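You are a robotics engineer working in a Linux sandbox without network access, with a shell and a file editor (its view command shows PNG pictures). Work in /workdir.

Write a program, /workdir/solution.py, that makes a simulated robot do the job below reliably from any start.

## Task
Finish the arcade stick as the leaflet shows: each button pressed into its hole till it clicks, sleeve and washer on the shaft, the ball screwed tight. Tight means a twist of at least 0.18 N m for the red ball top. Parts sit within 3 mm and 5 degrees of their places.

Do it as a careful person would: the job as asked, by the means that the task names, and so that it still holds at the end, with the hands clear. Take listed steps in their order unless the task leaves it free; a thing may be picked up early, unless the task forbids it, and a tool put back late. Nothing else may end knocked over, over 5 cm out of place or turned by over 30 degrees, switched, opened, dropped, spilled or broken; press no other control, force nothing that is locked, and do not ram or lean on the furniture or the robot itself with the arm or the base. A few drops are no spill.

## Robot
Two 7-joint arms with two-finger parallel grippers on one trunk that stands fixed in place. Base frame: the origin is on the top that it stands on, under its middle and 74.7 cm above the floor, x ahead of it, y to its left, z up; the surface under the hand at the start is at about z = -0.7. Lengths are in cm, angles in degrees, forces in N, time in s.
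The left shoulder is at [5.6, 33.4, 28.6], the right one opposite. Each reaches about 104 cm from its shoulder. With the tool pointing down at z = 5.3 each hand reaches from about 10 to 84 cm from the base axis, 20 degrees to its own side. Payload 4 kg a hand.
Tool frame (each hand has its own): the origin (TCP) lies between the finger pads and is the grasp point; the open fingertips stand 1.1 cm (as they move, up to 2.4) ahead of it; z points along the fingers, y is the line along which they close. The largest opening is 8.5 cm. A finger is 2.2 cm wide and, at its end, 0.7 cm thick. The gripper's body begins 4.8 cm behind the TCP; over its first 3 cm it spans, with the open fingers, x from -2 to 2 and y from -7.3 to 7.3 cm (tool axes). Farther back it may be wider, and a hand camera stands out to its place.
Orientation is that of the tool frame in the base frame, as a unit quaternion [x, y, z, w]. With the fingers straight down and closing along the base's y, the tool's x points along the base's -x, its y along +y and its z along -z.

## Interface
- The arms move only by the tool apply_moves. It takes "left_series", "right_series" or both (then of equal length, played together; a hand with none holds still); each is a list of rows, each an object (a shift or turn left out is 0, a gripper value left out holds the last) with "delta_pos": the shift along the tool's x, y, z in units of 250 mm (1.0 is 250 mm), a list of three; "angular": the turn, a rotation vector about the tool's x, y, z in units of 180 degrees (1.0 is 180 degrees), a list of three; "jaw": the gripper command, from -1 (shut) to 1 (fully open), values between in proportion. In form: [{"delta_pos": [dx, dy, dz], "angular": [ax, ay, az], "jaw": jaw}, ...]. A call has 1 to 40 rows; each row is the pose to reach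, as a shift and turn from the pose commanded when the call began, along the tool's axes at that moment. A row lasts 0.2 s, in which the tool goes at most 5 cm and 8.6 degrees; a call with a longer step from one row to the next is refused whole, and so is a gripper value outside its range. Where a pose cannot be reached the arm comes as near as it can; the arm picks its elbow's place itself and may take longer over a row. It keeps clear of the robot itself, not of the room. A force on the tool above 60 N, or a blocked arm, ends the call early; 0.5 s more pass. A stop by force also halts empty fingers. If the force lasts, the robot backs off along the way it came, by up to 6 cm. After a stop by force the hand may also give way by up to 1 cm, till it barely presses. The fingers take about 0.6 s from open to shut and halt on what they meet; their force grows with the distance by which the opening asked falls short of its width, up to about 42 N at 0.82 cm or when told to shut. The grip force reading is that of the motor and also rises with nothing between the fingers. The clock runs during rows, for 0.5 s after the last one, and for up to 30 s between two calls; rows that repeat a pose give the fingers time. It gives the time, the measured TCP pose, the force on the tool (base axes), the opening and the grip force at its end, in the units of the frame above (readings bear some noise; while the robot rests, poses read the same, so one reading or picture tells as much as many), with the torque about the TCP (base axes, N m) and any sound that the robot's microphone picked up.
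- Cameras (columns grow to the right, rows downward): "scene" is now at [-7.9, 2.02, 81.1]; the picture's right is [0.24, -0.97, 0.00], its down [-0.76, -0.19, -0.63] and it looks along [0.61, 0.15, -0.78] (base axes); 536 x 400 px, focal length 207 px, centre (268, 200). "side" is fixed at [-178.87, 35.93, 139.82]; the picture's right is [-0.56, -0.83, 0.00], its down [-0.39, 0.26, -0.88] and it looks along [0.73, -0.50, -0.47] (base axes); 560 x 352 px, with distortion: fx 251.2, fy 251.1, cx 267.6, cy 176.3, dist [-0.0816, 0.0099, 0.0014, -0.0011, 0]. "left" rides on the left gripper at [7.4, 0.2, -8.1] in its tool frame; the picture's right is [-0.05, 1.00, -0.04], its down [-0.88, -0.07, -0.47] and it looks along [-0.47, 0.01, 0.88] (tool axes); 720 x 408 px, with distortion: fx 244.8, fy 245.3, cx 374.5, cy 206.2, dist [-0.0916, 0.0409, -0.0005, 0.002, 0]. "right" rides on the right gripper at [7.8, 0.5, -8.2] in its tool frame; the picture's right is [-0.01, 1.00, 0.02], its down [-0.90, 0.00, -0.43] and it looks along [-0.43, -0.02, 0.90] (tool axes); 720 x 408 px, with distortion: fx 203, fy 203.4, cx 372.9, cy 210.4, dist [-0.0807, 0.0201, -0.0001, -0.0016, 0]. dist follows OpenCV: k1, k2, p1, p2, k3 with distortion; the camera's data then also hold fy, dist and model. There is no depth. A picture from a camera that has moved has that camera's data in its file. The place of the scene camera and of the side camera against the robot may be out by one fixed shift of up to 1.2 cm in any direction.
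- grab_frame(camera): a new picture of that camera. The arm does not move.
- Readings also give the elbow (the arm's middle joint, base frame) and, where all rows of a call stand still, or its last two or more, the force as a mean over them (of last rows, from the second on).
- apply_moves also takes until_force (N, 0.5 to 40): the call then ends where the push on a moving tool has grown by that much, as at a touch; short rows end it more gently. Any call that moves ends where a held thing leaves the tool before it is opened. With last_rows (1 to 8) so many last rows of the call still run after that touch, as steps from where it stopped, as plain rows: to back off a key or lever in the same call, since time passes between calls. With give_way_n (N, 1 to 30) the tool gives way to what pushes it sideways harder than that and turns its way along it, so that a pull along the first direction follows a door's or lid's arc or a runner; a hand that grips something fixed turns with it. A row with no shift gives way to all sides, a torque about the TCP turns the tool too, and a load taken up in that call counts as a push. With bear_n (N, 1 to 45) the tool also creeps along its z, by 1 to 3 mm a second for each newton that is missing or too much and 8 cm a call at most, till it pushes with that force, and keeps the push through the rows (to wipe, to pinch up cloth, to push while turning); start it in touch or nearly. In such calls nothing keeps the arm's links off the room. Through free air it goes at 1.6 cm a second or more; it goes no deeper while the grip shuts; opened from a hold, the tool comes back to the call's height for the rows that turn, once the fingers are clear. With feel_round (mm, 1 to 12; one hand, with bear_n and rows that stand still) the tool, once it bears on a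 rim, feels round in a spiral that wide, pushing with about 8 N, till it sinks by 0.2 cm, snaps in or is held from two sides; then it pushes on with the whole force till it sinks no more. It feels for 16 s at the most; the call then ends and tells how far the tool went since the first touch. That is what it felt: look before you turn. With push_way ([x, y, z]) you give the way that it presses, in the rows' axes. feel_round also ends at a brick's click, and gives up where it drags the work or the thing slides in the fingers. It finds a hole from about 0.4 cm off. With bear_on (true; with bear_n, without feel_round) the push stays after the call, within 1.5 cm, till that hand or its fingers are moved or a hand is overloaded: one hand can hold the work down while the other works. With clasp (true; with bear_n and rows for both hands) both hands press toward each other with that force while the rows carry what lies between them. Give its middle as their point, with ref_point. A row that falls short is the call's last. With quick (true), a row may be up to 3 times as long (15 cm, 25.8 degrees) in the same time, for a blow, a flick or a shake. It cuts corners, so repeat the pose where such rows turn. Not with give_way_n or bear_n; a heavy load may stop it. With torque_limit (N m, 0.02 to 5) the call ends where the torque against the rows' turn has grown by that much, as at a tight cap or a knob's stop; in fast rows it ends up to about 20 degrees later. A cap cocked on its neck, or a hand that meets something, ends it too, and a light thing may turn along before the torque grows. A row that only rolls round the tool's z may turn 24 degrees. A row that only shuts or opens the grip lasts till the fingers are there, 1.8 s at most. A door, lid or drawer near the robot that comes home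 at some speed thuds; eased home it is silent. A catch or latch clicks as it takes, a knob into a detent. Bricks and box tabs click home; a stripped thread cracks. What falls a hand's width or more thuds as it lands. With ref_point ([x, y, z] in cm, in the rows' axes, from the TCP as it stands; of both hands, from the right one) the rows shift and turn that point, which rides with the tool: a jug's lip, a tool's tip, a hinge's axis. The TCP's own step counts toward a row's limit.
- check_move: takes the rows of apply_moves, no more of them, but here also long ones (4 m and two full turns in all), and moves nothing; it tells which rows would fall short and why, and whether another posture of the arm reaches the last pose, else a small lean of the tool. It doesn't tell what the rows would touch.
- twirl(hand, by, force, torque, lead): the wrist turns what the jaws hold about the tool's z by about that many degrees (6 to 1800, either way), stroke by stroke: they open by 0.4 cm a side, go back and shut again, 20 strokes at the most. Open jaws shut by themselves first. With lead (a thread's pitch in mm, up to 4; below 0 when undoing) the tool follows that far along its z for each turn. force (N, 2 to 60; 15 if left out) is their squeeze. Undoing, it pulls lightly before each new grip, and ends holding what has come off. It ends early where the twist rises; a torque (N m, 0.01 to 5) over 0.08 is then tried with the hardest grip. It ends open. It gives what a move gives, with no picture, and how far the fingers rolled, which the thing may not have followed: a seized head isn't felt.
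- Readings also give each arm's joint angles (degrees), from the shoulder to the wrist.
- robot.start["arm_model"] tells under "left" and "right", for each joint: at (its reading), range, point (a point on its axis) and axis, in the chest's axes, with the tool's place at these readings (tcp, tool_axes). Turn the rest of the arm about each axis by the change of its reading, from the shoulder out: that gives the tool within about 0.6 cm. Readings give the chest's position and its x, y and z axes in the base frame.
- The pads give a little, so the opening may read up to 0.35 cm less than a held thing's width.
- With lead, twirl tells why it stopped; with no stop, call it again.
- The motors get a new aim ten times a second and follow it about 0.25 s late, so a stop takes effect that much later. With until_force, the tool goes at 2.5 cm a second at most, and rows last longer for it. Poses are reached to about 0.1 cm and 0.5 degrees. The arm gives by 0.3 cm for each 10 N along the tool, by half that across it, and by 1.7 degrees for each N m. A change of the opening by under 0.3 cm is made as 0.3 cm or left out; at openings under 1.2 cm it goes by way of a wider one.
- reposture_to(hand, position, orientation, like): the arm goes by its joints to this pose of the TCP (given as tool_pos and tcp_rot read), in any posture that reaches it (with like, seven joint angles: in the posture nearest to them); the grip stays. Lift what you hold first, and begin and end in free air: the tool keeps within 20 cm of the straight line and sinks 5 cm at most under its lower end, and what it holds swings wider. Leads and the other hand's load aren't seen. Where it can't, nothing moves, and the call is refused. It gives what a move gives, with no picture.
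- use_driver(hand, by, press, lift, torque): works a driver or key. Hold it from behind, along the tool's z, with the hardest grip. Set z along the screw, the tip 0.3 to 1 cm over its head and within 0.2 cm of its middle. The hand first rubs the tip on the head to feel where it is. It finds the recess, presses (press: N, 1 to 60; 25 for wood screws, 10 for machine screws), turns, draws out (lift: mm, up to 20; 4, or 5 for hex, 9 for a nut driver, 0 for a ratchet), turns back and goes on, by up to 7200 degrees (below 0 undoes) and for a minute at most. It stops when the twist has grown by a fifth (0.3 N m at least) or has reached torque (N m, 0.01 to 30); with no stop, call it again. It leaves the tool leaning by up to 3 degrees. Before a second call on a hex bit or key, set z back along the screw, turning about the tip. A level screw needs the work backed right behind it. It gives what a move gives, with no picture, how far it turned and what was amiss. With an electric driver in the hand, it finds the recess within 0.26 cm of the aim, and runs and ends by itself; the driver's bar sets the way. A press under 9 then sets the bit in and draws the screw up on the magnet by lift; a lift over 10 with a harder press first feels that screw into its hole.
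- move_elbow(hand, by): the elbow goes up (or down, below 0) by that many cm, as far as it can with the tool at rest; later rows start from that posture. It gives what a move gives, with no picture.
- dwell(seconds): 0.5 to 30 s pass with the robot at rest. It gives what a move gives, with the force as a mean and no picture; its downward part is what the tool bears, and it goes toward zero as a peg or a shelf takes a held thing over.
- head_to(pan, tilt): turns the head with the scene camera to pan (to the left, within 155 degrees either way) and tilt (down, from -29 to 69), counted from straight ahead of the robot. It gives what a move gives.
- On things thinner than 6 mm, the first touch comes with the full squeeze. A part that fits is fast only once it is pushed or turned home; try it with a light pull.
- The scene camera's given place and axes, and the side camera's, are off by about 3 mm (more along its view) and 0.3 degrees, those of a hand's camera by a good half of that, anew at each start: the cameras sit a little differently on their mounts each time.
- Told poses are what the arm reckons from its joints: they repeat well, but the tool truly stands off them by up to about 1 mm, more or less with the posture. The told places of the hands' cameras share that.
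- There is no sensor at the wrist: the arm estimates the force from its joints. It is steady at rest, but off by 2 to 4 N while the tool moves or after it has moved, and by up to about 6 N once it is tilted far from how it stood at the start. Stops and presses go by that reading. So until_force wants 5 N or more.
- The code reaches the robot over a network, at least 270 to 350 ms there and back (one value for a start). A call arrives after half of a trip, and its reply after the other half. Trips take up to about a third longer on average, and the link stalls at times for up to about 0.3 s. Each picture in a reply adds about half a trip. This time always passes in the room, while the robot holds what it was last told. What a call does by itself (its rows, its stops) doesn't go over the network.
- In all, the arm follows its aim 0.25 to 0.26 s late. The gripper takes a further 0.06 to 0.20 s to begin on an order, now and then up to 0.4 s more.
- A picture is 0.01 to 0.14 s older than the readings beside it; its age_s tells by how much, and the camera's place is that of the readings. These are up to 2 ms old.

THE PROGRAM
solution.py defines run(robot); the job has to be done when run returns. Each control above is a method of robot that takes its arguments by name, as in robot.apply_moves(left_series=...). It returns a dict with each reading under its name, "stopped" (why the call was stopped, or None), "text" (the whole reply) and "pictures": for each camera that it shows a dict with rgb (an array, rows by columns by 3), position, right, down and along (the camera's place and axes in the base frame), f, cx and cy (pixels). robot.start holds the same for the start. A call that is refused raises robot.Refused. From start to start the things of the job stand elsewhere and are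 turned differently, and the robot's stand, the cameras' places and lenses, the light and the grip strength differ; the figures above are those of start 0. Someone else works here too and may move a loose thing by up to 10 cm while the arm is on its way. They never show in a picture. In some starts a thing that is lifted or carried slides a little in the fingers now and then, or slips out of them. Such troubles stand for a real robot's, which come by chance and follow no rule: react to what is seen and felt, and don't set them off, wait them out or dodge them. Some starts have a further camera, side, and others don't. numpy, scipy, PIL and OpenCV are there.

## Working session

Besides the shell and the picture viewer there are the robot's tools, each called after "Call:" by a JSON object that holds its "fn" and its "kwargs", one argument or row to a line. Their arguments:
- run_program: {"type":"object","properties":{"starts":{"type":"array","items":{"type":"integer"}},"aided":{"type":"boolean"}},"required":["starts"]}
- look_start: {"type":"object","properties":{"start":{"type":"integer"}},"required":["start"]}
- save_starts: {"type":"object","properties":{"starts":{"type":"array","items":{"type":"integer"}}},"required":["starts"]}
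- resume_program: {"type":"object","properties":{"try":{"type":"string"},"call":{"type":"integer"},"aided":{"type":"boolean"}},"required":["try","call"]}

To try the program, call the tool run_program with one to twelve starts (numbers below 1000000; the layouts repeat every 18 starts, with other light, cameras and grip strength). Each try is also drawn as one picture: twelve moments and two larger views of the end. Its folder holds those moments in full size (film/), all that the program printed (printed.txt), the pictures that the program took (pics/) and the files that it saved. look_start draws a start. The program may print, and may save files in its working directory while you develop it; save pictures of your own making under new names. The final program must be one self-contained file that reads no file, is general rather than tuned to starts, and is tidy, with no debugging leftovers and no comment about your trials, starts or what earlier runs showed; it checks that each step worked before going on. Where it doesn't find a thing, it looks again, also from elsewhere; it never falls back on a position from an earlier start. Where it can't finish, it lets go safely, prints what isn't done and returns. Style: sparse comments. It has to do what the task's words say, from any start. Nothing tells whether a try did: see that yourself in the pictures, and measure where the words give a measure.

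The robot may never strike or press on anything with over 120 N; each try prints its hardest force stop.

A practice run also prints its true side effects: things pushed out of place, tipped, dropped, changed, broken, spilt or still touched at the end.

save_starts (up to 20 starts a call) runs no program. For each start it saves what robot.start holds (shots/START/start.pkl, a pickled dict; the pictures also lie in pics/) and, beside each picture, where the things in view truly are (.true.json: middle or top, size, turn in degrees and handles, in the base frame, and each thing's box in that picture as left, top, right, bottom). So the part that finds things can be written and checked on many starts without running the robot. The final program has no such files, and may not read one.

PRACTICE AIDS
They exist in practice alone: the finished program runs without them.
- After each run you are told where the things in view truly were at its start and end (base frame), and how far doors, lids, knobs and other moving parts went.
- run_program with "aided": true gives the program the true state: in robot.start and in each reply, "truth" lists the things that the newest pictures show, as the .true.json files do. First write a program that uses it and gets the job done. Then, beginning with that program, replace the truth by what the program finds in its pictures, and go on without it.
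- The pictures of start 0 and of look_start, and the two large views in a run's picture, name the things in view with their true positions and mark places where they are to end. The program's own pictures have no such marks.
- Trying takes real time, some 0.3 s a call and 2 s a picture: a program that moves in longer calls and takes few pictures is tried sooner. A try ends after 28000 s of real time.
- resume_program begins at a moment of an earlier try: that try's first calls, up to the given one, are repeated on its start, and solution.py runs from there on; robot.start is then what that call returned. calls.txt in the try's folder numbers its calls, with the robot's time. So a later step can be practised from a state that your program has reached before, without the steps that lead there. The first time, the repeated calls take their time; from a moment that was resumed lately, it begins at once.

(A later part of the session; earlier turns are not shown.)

```bash
cd /workdir; ls -la . dev tmp runs; cat dev/lib0.py dev/cam.py dev/mont.py
```

```text
.:
total 40
drwxr-xr-x  8 agent agent 4096 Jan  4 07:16 .
drwxr-xr-x 22 root  root  4096 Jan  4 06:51 ..
drwxr-xr-x  2 agent agent 4096 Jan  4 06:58 dev
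drwxr-xr-x  2 agent agent 4096 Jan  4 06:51 pics
drwxr-xr-x 21 agent agent 4096 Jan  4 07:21 runs
drwxr-xr-x 20 agent agent 4096 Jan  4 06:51 shots
-rw-r--r--  1 agent agent 6423 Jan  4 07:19 solution.py
drwxr-xr-x  3 agent agent 4096 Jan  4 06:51 start0
drwxr-xr-x  2 agent agent 4096 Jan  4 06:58 tmp

dev:
total 24
drwxr-xr-x 2 agent agent 4096 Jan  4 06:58 .
drwxr-xr-x 8 agent agent 4096 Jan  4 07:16 ..
-rw-r--r-- 1 agent agent 1395 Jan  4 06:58 cam.py
-rw-r--r-- 1 agent agent 4833 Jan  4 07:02 lib0.py
-rw-r--r-- 1 agent agent  667 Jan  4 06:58 mont.py

runs:
total 84
drwxr-xr-x 21 agent agent 4096 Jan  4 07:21 .
drwxr-xr-x  8 agent agent 4096 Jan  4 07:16 ..
drwxr-xr-x  3 agent agent 4096 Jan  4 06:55 002_start4
drwxr-xr-x  4 agent agent 4096 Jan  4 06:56 003_start4
drwxr-xr-x  4 agent agent 4096 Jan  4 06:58 004_start4
drwxr-xr-x  4 agent agent 4096 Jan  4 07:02 005_start4
drwxr-xr-x  4 agent agent 4096 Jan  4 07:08 006_start4
drwxr-xr-x  4 agent agent 4096 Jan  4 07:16 007_start4
drwxr-xr-x  4 agent agent 4096 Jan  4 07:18 008_start4
drwxr-xr-x  4 agent agent 4096 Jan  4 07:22 009_start10
drwxr-xr-x  4 agent agent 4096 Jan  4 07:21 009_start11
drwxr-xr-x  4 agent agent 4096 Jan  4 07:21 009_start17
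drwxr-xr-x  4 agent agent 4096 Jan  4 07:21 009_start18
drwxr-xr-x  4 agent agent 4096 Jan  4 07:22 009_start19
drwxr-xr-x  4 agent agent 4096 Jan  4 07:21 009_start20
drwxr-xr-x  4 agent agent 4096 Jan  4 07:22 009_start21
drwxr-xr-x  4 agent agent 4096 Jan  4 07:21 009_start24
drwxr-xr-x  4 agent agent 4096 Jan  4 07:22 009_start25
drwxr-xr-x  4 agent agent 4096 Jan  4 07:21 009_start26
drwxr-xr-x  4 agent agent 4096 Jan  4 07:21 009_start5
drwxr-xr-x  4 agent agent 4096 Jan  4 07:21 009_start9

tmp:
total 13876
drwxr-xr-x 2 agent agent    4096 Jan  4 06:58 .
drwxr-xr-x 8 agent agent    4096 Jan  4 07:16 ..
-rw-r--r-- 1 agent agent 3178548 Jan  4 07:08 a.png
-rw-r--r-- 1 agent agent 2197800 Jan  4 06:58 b.png
-rw-r--r-- 1 agent agent 2263102 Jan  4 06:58 c.png
-rw-r--r-- 1 agent agent     546 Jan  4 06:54 lst.py
-rw-r--r-- 1 agent agent 2153545 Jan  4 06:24 sc0.png
-rw-r--r-- 1 agent agent 2205397 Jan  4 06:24 sc1.png
-rw-r--r-- 1 agent agent 2180793 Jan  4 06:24 sc2.png
-rw-r--r-- 1 agent agent    1068 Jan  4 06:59 z.py
import numpy as np, pickle, time
from scipy.spatial.transform import Rotation as Rot

def down(yaw):
    a=np.radians(yaw); x=np.array([np.cos(a),np.sin(a),0]); z=np.array([0,0,-1.])
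    return np.column_stack([x,np.cross(z,x),z])

class Bot:
    def __init__(s,robot):
        s.r=robot; s.last=robot.start; s.n=0; s.shots=[]
    def call(s,name,**k):
        t=time.time()
        o=getattr(s.r,name)(**k)
        if 'left_tool_pos' in o: s.last=o
        s.dt=time.time()-t
        return o
    def pose(s,h):
        return np.array(s.last[h+'_tool_pos']),Rot.from_quat(s.last[h+'_tcp_rot']).as_matrix()
    def rows(s,h,p,R,jaw=None,step=4.5,hold=0):
        p0,R0=s.pose(h)
        if R is None: R=R0
        d=R0.T@(np.array(p)-p0); w=Rot.from_matrix(R0.T@R).as_rotvec(degrees=True)
        n=int(max(1,np.ceil(np.linalg.norm(d)/step),np.ceil(np.linalg.norm(w)/8)))
        rows=[dict(delta_pos=list(d*(i+1)/n/25),angular=list(w*(i+1)/n/180)) for i in range(n)]
        rows+= [dict(rows[-1]) for _ in range(hold)]
        if jaw is not None:
            for r in rows: r['jaw']=jaw
        return rows
    def go(s,h,p,R=None,jaw=None,step=4.5,hold=0,**k):
        o=s.call('apply_moves',**{h+'_series':s.rows(h,p,R,jaw,step,hold)},**k)
        q,Q=s.pose(h)
        print('go',h,np.round(p,2),'->',q,'ang',None if R is None else np.round(Rot.from_matrix(Q.T@R).as_rotvec(degrees=True),2),o[h+'_joint angles'],'F',o[h+'_wrist_force'],'w',o[h+'_width'],o[h+'_grasp_force'],o['stopped'],'t',o['time'],'real %.1f'%s.dt,list(o['pictures']))
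        return o
    def shot(s,cam,tag=''):
        o=s.call('grab_frame',camera=cam)
        s.shots.append(dict(tag=tag,cam=cam,pic=o['pictures'][cam],truth=o.get('truth'),read={k:v for k,v in s.last.items() if k not in('pictures','truth')}))
        print('shot',len(s.shots)-1,tag,'real %.1f'%s.dt)
        return o
    def save(s):
        pickle.dump(s.shots,open('shots.pkl','wb'))
    def fk(s,h,q):
        m=s.r.start['arm_model'][h]
        p=np.array(m['tcp'],float); R=np.array(m['tool_axes'],float).T
        for i in range(6,-1,-1):
            Q=Rot.from_rotvec(np.array(m['axis'][i])*np.radians(q[i]-m['at'][i])).as_matrix()
            c=np.array(m['point'][i]); p=c+Q@(p-c); R=Q@R
        return p+np.array(s.r.start['chest position']),R
    def ik(s,h,p,R):
        from scipy.optimize import least_squares
        m=s.r.start['arm_model'][h]; rg=np.array(m['range'])
        b=np.degrees(np.arctan2(p[1]-m['point'][0][1],p[0]-m['point'][0][0]))
        best=None
        for j7 in(-100,0,100):
            def res(q):
                P,Q=s.fk(h,q)
                return np.r_[P-p,Rot.from_matrix(Q.T@R).as_rotvec(degrees=True),q[2]*.003]
            r=least_squares(res,[-b,25,0,85,0,70,j7],bounds=(rg[:,0]+3,rg[:,1]-3))
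            if best is None or r.cost<best.cost: best=r
        return best.x,best.cost
    def post(s,h,p,R):
        q,c=s.ik(h,np.array(p,float),R)
        try:
            o=s.call('reposture_to',hand=h,position=[float(v) for v in p],orientation=list(Rot.from_matrix(R).as_quat()),like=list(q))
            print('post',h,np.round(p,1),np.round(q),round(c,3),'->',o[h+'_tool_pos'],o[h+'_joint angles'],o['stopped'],'t',o['time'],'real %.1f'%s.dt)
        except s.r.Refused as e:
            print('refused',np.round(q),c,e)

class Bot2(Bot):
    def __init__(s,robot):
        super().__init__(robot); s.cmd={h:s.pose(h) for h in('left','right')}; s.base=set(robot.start)
    def post(s,h,p,R):
        super().post(h,p,R); s.cmd[h]=(np.array(p,float),R)
    def show(s,h,o,tag):
        q,Q=s.pose(h); p,R=s.cmd[h]
        print(tag,h,np.round(p,2),'err',np.round(q-p,2),'ang',np.round(Rot.from_matrix(Q.T@R).as_rotvec(degrees=True),2),'F',o[h+'_wrist_force'],'T',o[h+'_torque'],'w',o[h+'_width'],o[h+'_grasp_force'],'t',o['time'],'real %.1f'%s.dt,{k:v for k,v in o.items() if k not in s.base and 'allow' not in k and 'mean' not in k},o['stopped'])
    def go(s,h,p,R=None,jaw=None,step=4.5,hold=0,**k):
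        p0,R0=s.cmd[h]; p=np.array(p,float)
        if R is None: R=R0
        d=R0.T@(p-p0); w=Rot.from_matrix(R0.T@R).as_rotvec(degrees=True)
        n=int(max(1,np.ceil(np.linalg.norm(d)/step),np.ceil(np.linalg.norm(w)/8)))
        rows=[dict(delta_pos=list(d*(i+1)/n/25),angular=list(w*(i+1)/n/180)) for i in range(n)]
        rows+= [dict(rows[-1]) for _ in range(hold)]
        if jaw is not None:
            for r in rows: r['jaw']=jaw
        o=s.call('apply_moves',**{h+'_series':rows},**k)
        if o['stopped'] and np.linalg.norm(p-p0)>0:
            u=(p-p0)/np.linalg.norm(p-p0); p=p0+u*(u@(s.pose(h)[0]-p0))
        s.cmd[h]=(p,R)
        s.show(h,o,'go')
        return o
    def sync(s,h): s.cmd[h]=s.pose(h)
    def tr(s,h,name):
        o=s.shot(h); print('   TRUTH',[t for t in o['truth'] if name in t['name']])
import numpy as np, cv2
class Cam:
    def __init__(s,pic):
        s.rgb=np.ascontiguousarray(pic['rgb']); s.pos=np.array(pic['position'],float)
        u,_,v=np.linalg.svd(np.array([pic['right'],pic['down'],pic['along']],float)); s.R=u@v
        s.f=np.array([pic['f'],pic.get('fy',pic['f'])]); s.c=np.array([pic['cx'],pic['cy']])
        s.dist=np.array(pic.get('dist',np.zeros(5)),float)
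    def bend(s,x,y):
        k1,k2,p1,p2,k3=s.dist; r=x*x+y*y; g=1+r*(k1+r*(k2+r*k3))
        return np.stack([x*g+2*p1*x*y+p2*(r+2*x*x), y*g+p1*(r+2*y*y)+2*p2*x*y],-1)
    def px(s,P):
        q=(np.asarray(P,float)-s.pos)@s.R.T; z=np.maximum(q[...,2],1e-3)
        return s.bend(q[...,0]/z,q[...,1]/z)*s.f+s.c
    def ray(s,uv):
        t=(np.asarray(uv,float)-s.c)/s.f; x=t.copy()
        for _ in range(40): x=x+0.6*(t-s.bend(x[...,0],x[...,1]))
        d=np.concatenate([x,np.ones(x.shape[:-1]+(1,))],-1)@s.R
        return d/np.linalg.norm(d,axis=-1,keepdims=True)
    def on(s,uv,z):
        d=s.ray(uv); return s.pos+d*((z-s.pos[2])/d[...,2])[...,None]
    def sample(s,P,interp=cv2.INTER_LINEAR):
        uv=np.clip(s.px(P),-1e4,1e4).astype(np.float32)
        return cv2.remap(s.rgb,uv[...,0],uv[...,1],interp)
def tri(cams,uvs):
    A=np.zeros((3,3)); b=np.zeros(3)
    for c,u in zip(cams,uvs):
        d=c.ray(u); M=np.eye(3)-np.outer(d,d); A+=M; b+=M@c.pos
    return np.linalg.solve(A,b)
import sys,pickle,cv2,numpy as np
def mont(ims,cols,path):
    h=max(i.shape[0] for i in ims); w=max(i.shape[1] for i in ims)
    rows=(len(ims)+cols-1)//cols
    M=np.zeros((rows*h,cols*w,3),np.uint8)
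    for k,i in enumerate(ims):
        if i.ndim==2: i=np.dstack([i]*3)
        M[k//cols*h:k//cols*h+i.shape[0],k%cols*w:k%cols*w+i.shape[1]]=i
    cv2.imwrite(path,M[:,:,::-1])
if __name__=='__main__':
    S=pickle.load(open(sys.argv[1]+'/shots.pkl','rb'))
    sc=float(sys.argv[2]); cols=int(sys.argv[3]); out=sys.argv[4]
    mont([cv2.resize(S[int(i)]['pic']['rgb'],None,fx=sc,fy=sc,interpolation=cv2.INTER_CUBIC) for i in sys.argv[5:]],cols,'tmp/'+out+'.png')
```

```bash
cd /workdir; cat solution.py | tail -120; cat tmp/lst.py; python3 tmp/lst.py | head -80
```

```text
class Bot:
    def __init__(s,robot):
        s.r=robot; s.last=robot.start; s.n=0; s.shots=[]
    def call(s,name,**k):
        t=time.time()
        o=getattr(s.r,name)(**k)
        if 'left_tool_pos' in o: s.last=o
        s.dt=time.time()-t
        return o
    def pose(s,h):
        return np.array(s.last[h+'_tool_pos']),Rot.from_quat(s.last[h+'_tcp_rot']).as_matrix()
    def rows(s,h,p,R,jaw=None,step=4.5,hold=0):
        p0,R0=s.pose(h)
        if R is None: R=R0
        d=R0.T@(np.array(p)-p0); w=Rot.from_matrix(R0.T@R).as_rotvec(degrees=True)
        n=int(max(1,np.ceil(np.linalg.norm(d)/step),np.ceil(np.linalg.norm(w)/8)))
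        rows=[dict(delta_pos=list(d*(i+1)/n/25),angular=list(w*(i+1)/n/180)) for i in range(n)]
        rows+= [dict(rows[-1]) for _ in range(hold)]
        if jaw is not None:
            for r in rows: r['jaw']=jaw
        return rows
    def go(s,h,p,R=None,jaw=None,step=4.5,hold=0,**k):
        o=s.call('apply_moves',**{h+'_series':s.rows(h,p,R,jaw,step,hold)},**k)
        q,Q=s.pose(h)
        print('go',h,np.round(p,2),'->',q,'ang',None if R is None else np.round(Rot.from_matrix(Q.T@R).as_rotvec(degrees=True),2),o[h+'_joint angles'],'F',o[h+'_wrist_force'],'w',o[h+'_width'],o[h+'_grasp_force'],o['stopped'],'t',o['time'],'real %.1f'%s.dt,list(o['pictures']))
        return o
    def shot(s,cam,tag=''):
        o=s.call('grab_frame',camera=cam)
        s.shots.append(dict(tag=tag,cam=cam,pic=o['pictures'][cam],truth=o.get('truth'),read={k:v for k,v in s.last.items() if k not in('pictures','truth')}))
        print('shot',len(s.shots)-1,tag,'real %.1f'%s.dt)
        return o
    def save(s):
        pickle.dump(s.shots,open('shots.pkl','wb'))
    def fk(s,h,q):
        m=s.r.start['arm_model'][h]
        p=np.array(m['tcp'],float); R=np.array(m['tool_axes'],float).T
        for i in range(6,-1,-1):
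            Q=Rot.from_rotvec(np.array(m['axis'][i])*np.radians(q[i]-m['at'][i])).as_matrix()
            c=np.array(m['point'][i]); p=c+Q@(p-c); R=Q@R
        return p+np.array(s.r.start['chest position']),R
    def ik(s,h,p,R):
        from scipy.optimize import least_squares
        m=s.r.start['arm_model'][h]; rg=np.array(m['range'])
        b=np.degrees(np.arctan2(p[1]-m['point'][0][1],p[0]-m['point'][0][0]))
        best=None
        for j7 in(-100,0,100):
            def res(q):
                P,Q=s.fk(h,q)
                return np.r_[P-p,Rot.from_matrix(Q.T@R).as_rotvec(degrees=True),q[2]*.003]
            r=least_squares(res,[-b,25,0,85,0,70,j7],bounds=(rg[:,0]+3,rg[:,1]-3))
            if best is None or r.cost<best.cost: best=r
        return best.x,best.cost
    def post(s,h,p,R):
        q,c=s.ik(h,np.array(p,float),R)
        try:
            o=s.call('reposture_to',hand=h,position=[float(v) for v in p],orientation=list(Rot.from_matrix(R).as_quat()),like=list(q))
            print('post',h,np.round(p,1),np.round(q),round(c,3),'->',o[h+'_tool_pos'],o[h+'_joint angles'],o['stopped'],'t',o['time'],'real %.1f'%s.dt)
        except s.r.Refused as e:
            print('refused',np.round(q),c,e)

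class Bot2(Bot):
    def __init__(s,robot):
        super().__init__(robot); s.cmd={h:s.pose(h) for h in('left','right')}; s.base=set(robot.start)
    def post(s,h,p,R):
        super().post(h,p,R); s.cmd[h]=(np.array(p,float),R)
    def show(s,h,o,tag):
        q,Q=s.pose(h); p,R=s.cmd[h]
        print(tag,h,np.round(p,2),'err',np.round(q-p,2),'ang',np.round(Rot.from_matrix(Q.T@R).as_rotvec(degrees=True),2),'F',o[h+'_wrist_force'],'T',o[h+'_torque'],'w',o[h+'_width'],o[h+'_grasp_force'],'t',o['time'],'real %.1f'%s.dt,{k:v for k,v in o.items() if k not in s.base and 'allow' not in k and 'mean' not in k},o['stopped'])
    def go(s,h,p,R=None,jaw=None,step=4.5,hold=0,**k):
        p0,R0=s.cmd[h]; p=np.array(p,float)
        if R is None: R=R0
        d=R0.T@(p-p0); w=Rot.from_matrix(R0.T@R).as_rotvec(degrees=True)
        n=int(max(1,np.ceil(np.linalg.norm(d)/step),np.ceil(np.linalg.norm(w)/8)))
        rows=[dict(delta_pos=list(d*(i+1)/n/25),angular=list(w*(i+1)/n/180)) for i in range(n)]
        rows+= [dict(rows[-1]) for _ in range(hold)]
        if jaw is not None:
            for r in rows: r['jaw']=jaw
        o=s.call('apply_moves',**{h+'_series':rows},**k)
        if o['stopped'] and np.linalg.norm(p-p0)>0:
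            u=(p-p0)/np.linalg.norm(p-p0); p=p0+u*(u@(s.pose(h)[0]-p0))
        s.cmd[h]=(p,R)
        s.show(h,o,'go')
        return o
    def sync(s,h): s.cmd[h]=s.pose(h)
    def tr(s,h,name):
        o=s.shot(h); print('   TRUTH',[t for t in o['truth'] if name in t['name']])

def run(robot):
    b=Bot2(robot); Z=np.array([0,0,1.])
    T={}
    def shot(h,tag):
        o=b.shot(h,tag)
        for n in {t['name'] for t in o['truth']}:
            L=[t for t in o['truth'] if t['name']==n]
            if len(L)>=len(T.get(n,[])): T[n]=L
    shot('scene','scene')
    for h,sg in (('left',-1),('right',1)):
        p,R=b.cmd[h]; p=np.array([p[0],p[1],35]); b.go(h,p)
        s=np.sign(b.last[h+'_joint angles'][6])*sg
        b.go(h,p,down(s*90)); b.go(h,p,down(0))
    b.post('right',[55,-40,35],down(0))
    b.post('left',[42,15,30],down(0)); shot('left','survey')
    b.go('left',[42,15,24],down(45)); shot('left','survey')
    b.go('left',[33,14,17],down(-45)); shot('left','survey')
    c=np.array(T['arcade stick case'][0]['centre'])
    for yaw,z in ((-130,14),(-40,8),(50,14)):
        b.go('left',c+Z*z,down(yaw)); shot('left','cal')
    for n in ('large white button','large yellow button'):
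        t=min(T[n],key=lambda t:t['centre'][2])
        b.go('left',t['centre']+Z*8,down(-20),jaw=.3); shot('left',n)
    b.go('left',[38,38,30],down(0))
    b.go('right',[62,-20,30],down(45)); shot('right','survey')
    b.go('right',[68,-24,17],down(-45)); shot('right','survey')
    for yaw,z in ((-60,14),(30,8),(120,14)):
        b.go('right',c+Z*z,down(yaw)); shot('right','cal')
    for n in ('small white button','shaft sleeve','dust washer'):
        p=T[n][0]['centre']+Z*8.5; d=p[:2]-[6,-33]; p[:2]-=d*max(0,1-70/np.linalg.norm(d))
        if n[:2]=='sm': b.go('right',p+Z*4,down(0))
        b.go('right',p,down(0),jaw=.3); shot('right',n)
    b.save()
import pickle,json,glob,cv2,numpy as np
for s in range(18):
    d=pickle.load(open(f'shots/{s}/start.pkl','rb'))
    th={}
    for f in glob.glob(f'shots/{s}/pics/*.true.json'):
        for t in json.load(open(f))['things']:
            th[(t['name'],tuple(t['centre']))]=t
    print('---',s,d['left_tool_pos'],d['right_tool_pos'],d['left_joint angles'],d['right_joint angles'],{c:(p['f']) for c,p in d['pictures'].items()})
    print('   ',[(t['name'][-8:],t['centre'],t['yaw']) for k,t in sorted(th.items()) if 'button' not in t['name'][-6:]])
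--- 0 [39.17, 24.12, 32.28] [43.39, -62.04, 30.12] [-45.4, 20.6, -80.8, 96.7, 20.5, 80.5, 141.7] [-22.8, 23.7, 23.6, 78.9, -9.4, 79.3, -133.6] {'scene': 207.1, 'right': 203.0, 'left': 244.8, 'side': 251.2}
    [('ick case', [55.6, -3.3, 3.7], 135.0), ('ton tray', [35.4, 16.2, -0.2], 137.0), ('t washer', [75.3, -26.8, 0.7], 137.0), ('ball top', [81.0, -24.0, 1.5], -43.0), ('t sleeve', [67.6, -29.2, 1.5], 140.0)]
--- 1 [48.57, 24.43, 26.05] [41.41, -64.45, 27.44] [-23.1, 28.1, -52.4, 90.3, 22.9, 72.9, 147.2] [-36.1, 23.9, 8.7, 82.2, -3.7, 74.1, -135.0] {'scene': 223.9, 'right': 184.6, 'left': 229.0, 'side': 423.9}
    [('ick case', [50.6, -8.2, 4.3], 133.0), ('ton tray', [33.4, 14.4, 0.5], 136.0), ('t washer', [76.2, -26.3, 1.4], -53.0), ('ball top', [79.1, -19.9, 2.1], -60.0), ('t sleeve', [70.6, -34.6, 2.1], -138.0)]
--- 2 [43.39, 15.35, 27.83] [39.6, -66.39, 30.1] [-5.8, 21.4, -43.3, 91.9, 15.1, 72.8, 140.0] [-32.2, 23.4, 19.8, 78.9, -7.9, 79.0, -128.1] {'scene': 225.9, 'right': 238.9, 'left': 242.4, 'side': 428.2}
    [('ick case', [56.9, -10.5, 4.0], 132.0), ('ton tray', [35.8, 9.7, 0.1], 123.0), ('t washer', [72.1, -37.1, 1.0], 88.0), ('ball top', [77.1, -33.6, 1.7], 139.0), ('t sleeve', [64.2, -41.0, 1.8], 44.0)]
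--- 3 [49.49, 22.54, 31.0] [43.32, -15.41, 33.19] [-23.0, 30.6, -61.0, 80.9, 26.6, 83.7, 142.6] [-0.5, 17.4, -35.0, 84.6, 10.0, 81.1, 145.1] {'scene': 276.3, 'right': 201.1, 'left': 189.2, 'side': 436.8}
    [('ick case', [50.6, -4.0, 3.4], 41.0), (' leaflet', [24.7, -22.5, 12.3], 123.0), ('t washer', [65.4, -26.4, 0.5], 116.0), ('ball top', [69.9, -20.4, 1.2], -4.0), ('t sleeve', [57.1, -32.5, 1.2], 130.0)]
--- 4 [42.87, 16.67, 32.3] [40.33, -21.99, 35.73] [0.9, 15.5, -30.2, 87.7, 7.9, 78.9, 148.3] [-35.3, 17.3, -70.3, 88.6, 16.3, 85.6, 144.5] {'scene': 271.8, 'right': 226.2, 'left': 254.7, 'side': 318.2}
    [('ick case', [54.5, -7.9, 4.1], -123.0), (' leaflet', [33.8, -30.9, 12.9], 147.0), ('t washer', [74.1, -24.3, 1.1], -57.0), ('ball top', [76.2, -17.5, 1.8], 2.0), ('t sleeve', [70.7, -31.6, 1.9], 163.0)]
--- 5 [39.26, 24.01, 34.18] [42.99, -16.29, 27.31] [-44.3, 34.3, -99.0, 93.7, 34.0, 92.0, 124.8] [-4.8, 19.7, -39.5, 93.9, 13.1, 71.1, 142.7] {'scene': 243.9, 'right': 215.7, 'left': 224.2, 'side': 441.1}
    [('ick case', [54.5, -1.8, 4.1], -34.0), (' leaflet', [34.1, -24.7, 13.0], 143.0), ('t washer', [76.0, -24.9, 1.1], -38.0), ('ball top', [80.7, -20.5, 1.9], -139.0), ('t sleeve', [70.4, -32.9, 1.9], -98.0)]
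--- 6 [42.12, 18.44, 27.57] [49.27, -22.99, 29.86] [-8.6, 17.1, -39.6, 96.5, 11.5, 70.4, 146.4] [-24.5, 31.2, -62.2, 83.2, 27.6, 82.0, 142.0] {'scene': 215.6, 'right': 175.5, 'left': 208.0, 'side': 423.5}
    [('ick case', [55.5, -9.1, 4.2], -133.0), ('ton tray', [38.1, 15.1, 0.3], 115.0), ('t washer', [72.8, -34.8, 1.2], -72.0), ('ball top', [79.4, -32.3, 2.0], -8.0), ('t sleeve', [68.1, -37.1, 2.0], 132.0)]
--- 7 [46.94, 27.39, 31.0] [49.37, -22.71, 30.64] [-37.8, 32.0, -75.0, 87.1, 31.0, 84.6, 142.0] [-23.5, 30.7, -61.3, 81.7, 26.8, 83.1, 142.6] {'scene': 238.7, 'right': 210.3, 'left': 222.7, 'side': 267.4}
    [('ick case', [45.6, -5.4, 3.5], 139.0), (' leaflet', [27.9, -24.3, 12.4], 133.0), ('t washer', [71.9, -24.6, 0.6], 119.0), ('ball top', [75.5, -16.5, 1.3], 57.0), ('t sleeve', [66.6, -31.8, 1.3], 111.0)]
--- 8 [38.6, 24.94, 30.88] [43.85, -61.51, 28.56] [-48.5, 22.2, -84.0, 99.8, 22.4, 78.6, 140.3] [-24.2, 24.0, 19.8, 80.9, -8.1, 76.5, -135.6] {'scene': 235.7, 'right': 221.1, 'left': 248.4, 'side': 431.0}
    [('ick case', [56.1, 3.6, 3.5], 140.0), ('ton tray', [31.3, 13.4, -0.4], 143.0), ('t washer', [76.7, -23.4, 0.5], -39.0), ('ball top', [81.8, -20.5, 1.3], 164.0), ('t sleeve', [71.7, -26.6, 1.3], -98.0)]
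--- 9 [50.55, 51.28, 25.41] [37.59, -1.93, 31.22] [6.6, 30.6, 47.4, 84.0, -22.8, 75.3, -137.5] [42.3, 18.8, -3.0, 82.7, 1.0, 78.5, 134.7] {'scene': 262.0, 'right': 286.8, 'left': 232.7, 'side': 428.2}
    [('ick case', [48.6, 9.4, 3.6], 141.0), (' leaflet', [22.9, -19.3, 12.4], 134.0), ('t washer', [67.2, -18.2, 0.6], 152.0), ('ball top', [73.8, -16.3, 1.3], 31.0), ('t sleeve', [59.5, -24.2, 1.4], -99.0)]
--- 10 [51.59, 35.6, 26.07] [43.76, -61.56, 31.06] [23.9, 25.4, 41.2, 88.2, -17.2, 72.9, -160.3] [-20.9, 23.6, 25.4, 77.6, -10.0, 81.0, -133.9] {'scene': 220.2, 'right': 198.6, 'left': 347.6, 'side': 394.6}
    [('ick case', [56.0, -4.2, 3.4], -123.0), ('ton tray', [34.9, 15.9, -0.4], 140.0), ('t washer', [77.1, -29.6, 0.5], 136.0), ('ball top', [80.8, -24.3, 1.2], 161.0)]
--- 11 [45.93, 29.15, 33.92] [37.28, -5.08, 34.86] [-39.7, 25.0, -68.5, 85.0, 23.2, 85.6, 151.3] [34.4, 15.1, -9.7, 81.4, 2.6, 83.6, 136.0] {'scene': 230.4, 'right': 219.6, 'left': 235.2, 'side': 234.1}
    [('ick case', [42.5, -0.2, 4.2], 133.0), (' leaflet', [24.4, -21.5, 13.1], 153.0), ('t washer', [68.0, -19.4, 1.3], -46.0), ('ball top', [74.2, -13.0, 2.0], 58.0), ('t sleeve', [59.6, -24.5, 2.0], -121.0)]
--- 12 [41.24, 20.4, 33.39] [43.26, -62.3, 26.14] [-19.8, 14.3, -50.1, 90.5, 11.0, 80.3, 148.8] [-28.1, 24.7, 15.5, 83.9, -6.7, 72.2, -135.7] {'scene': 275.6, 'right': 205.4, 'left': 233.0, 'side': 218.5}
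    [('ick case', [54.0, -2.1, 4.4], 52.0), ('ton tray', [30.8, 14.4, 0.6], 145.0), ('t washer', [73.5, -21.1, 1.5], 130.0), ('ball top', [79.2, -18.1, 2.2], 10.0), ('t sleeve', [68.1, -25.0, 2.2], -172.0)]
--- 13 [48.21, 25.07, 31.43] [40.93, -64.88, 30.08] [-28.1, 27.8, -61.2, 83.7, 24.4, 82.8, 146.6] [-28.3, 23.5, 22.0, 79.0, -8.8, 79.1, -129.7] {'scene': 247.8, 'right': 233.2, 'left': 231.8, 'side': 227.5}
    [('ick case', [46.9, -8.2, 4.0], -41.0), ('ton tray', [28.3, 15.0, 0.2], 128.0), ('t washer', [68.8, -30.2, 1.1], -51.0), ('ball top', [72.4, -26.7, 1.8], -70.0), ('t sleeve', [65.5, -33.7, 1.8], -4.0)]
--- 14 [47.81, 25.72, 30.73] [43.61, -14.4, 30.34] [-33.9, 34.1, -75.3, 85.5, 33.3, 85.7, 138.7] [-2.0, 20.3, -39.7, 87.4, 13.1, 77.0, 141.2] {'scene': 244.7, 'right': 225.6, 'left': 201.7, 'side': 305.3}
    [('ick case', [50.3, -6.1, 3.6], -45.0), (' leaflet', [30.9, -23.9, 12.4], 130.0), ('t washer', [73.4, -27.1, 0.6], -57.0), ('ball top', [78.0, -23.8, 1.3], 115.0), ('t sleeve', [66.5, -31.2, 1.3], 33.0)]
--- 15 [45.9, 29.15, 26.04] [44.13, -12.92, 32.71] [-26.9, 20.7, -44.0, 96.4, 15.3, 69.0, 159.1] [1.2, 20.8, -38.6, 81.9, 12.9, 81.7, 140.2] {'scene': 253.7, 'right': 222.3, 'left': 209.6, 'side': 428.2}
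    [('ick case', [51.4, -2.3, 3.5], 51.0), (' leaflet', [27.8, -24.9, 12.4], 131.0), ('t washer', [69.3, -24.7, 0.6], -55.0), ('ball top', [75.1, -21.4, 1.3], 131.0), ('t sleeve', [61.2, -28.0, 1.3], 66.0)]
--- 16 [38.92, 24.48, 33.58] [44.17, -12.72, 32.81] [-48.0, 25.4, -89.9, 95.2, 25.5, 85.2, 135.9] [1.3, 21.2, -39.1, 81.3, 13.3, 82.2, 139.8] {'scene': 270.8, 'right': 228.5, 'left': 187.9, 'side': 216.3}
    [('ick case', [43.0, -0.9, 4.2], 53.0), (' leaflet', [23.5, -24.8, 13.0], 141.0), ('t washer', [66.4, -22.7, 1.2], -47.0), ('ball top', [72.0, -19.3, 1.9], 167.0), ('t sleeve', [63.3, -27.8, 2.0], 122.0)]
--- 17 [43.63, 32.39, 25.8] [45.47, -59.11, 25.58] [-51.0, 34.7, -81.9, 100.4, 35.3, 76.8, 141.7] [-21.4, 25.1, 18.6, 84.8, -8.2, 71.5, -139.2] {'scene': 217.6, 'right': 248.6, 'left': 212.7}
    [('ick case', [45.0, -0.9, 4.0], 135.0), ('ton tray', [25.8, 16.9, 0.2], 138.0), ('t washer', [67.7, -23.5, 1.1], -38.0), ('ball top', [70.2, -18.6, 1.8], 150.0), ('t sleeve', [61.4, -27.8, 1.8], 91.0)]
```

```bash
cd /workdir; python3 dev/mont.py runs/009_start18 0.9 3 a 0 1 2 3 4 5 6 7 8; python3 dev/mont.py runs/009_start18 0.9 3 b 9 10 11 12 13 14 15 16
```

```text
(no output)
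```

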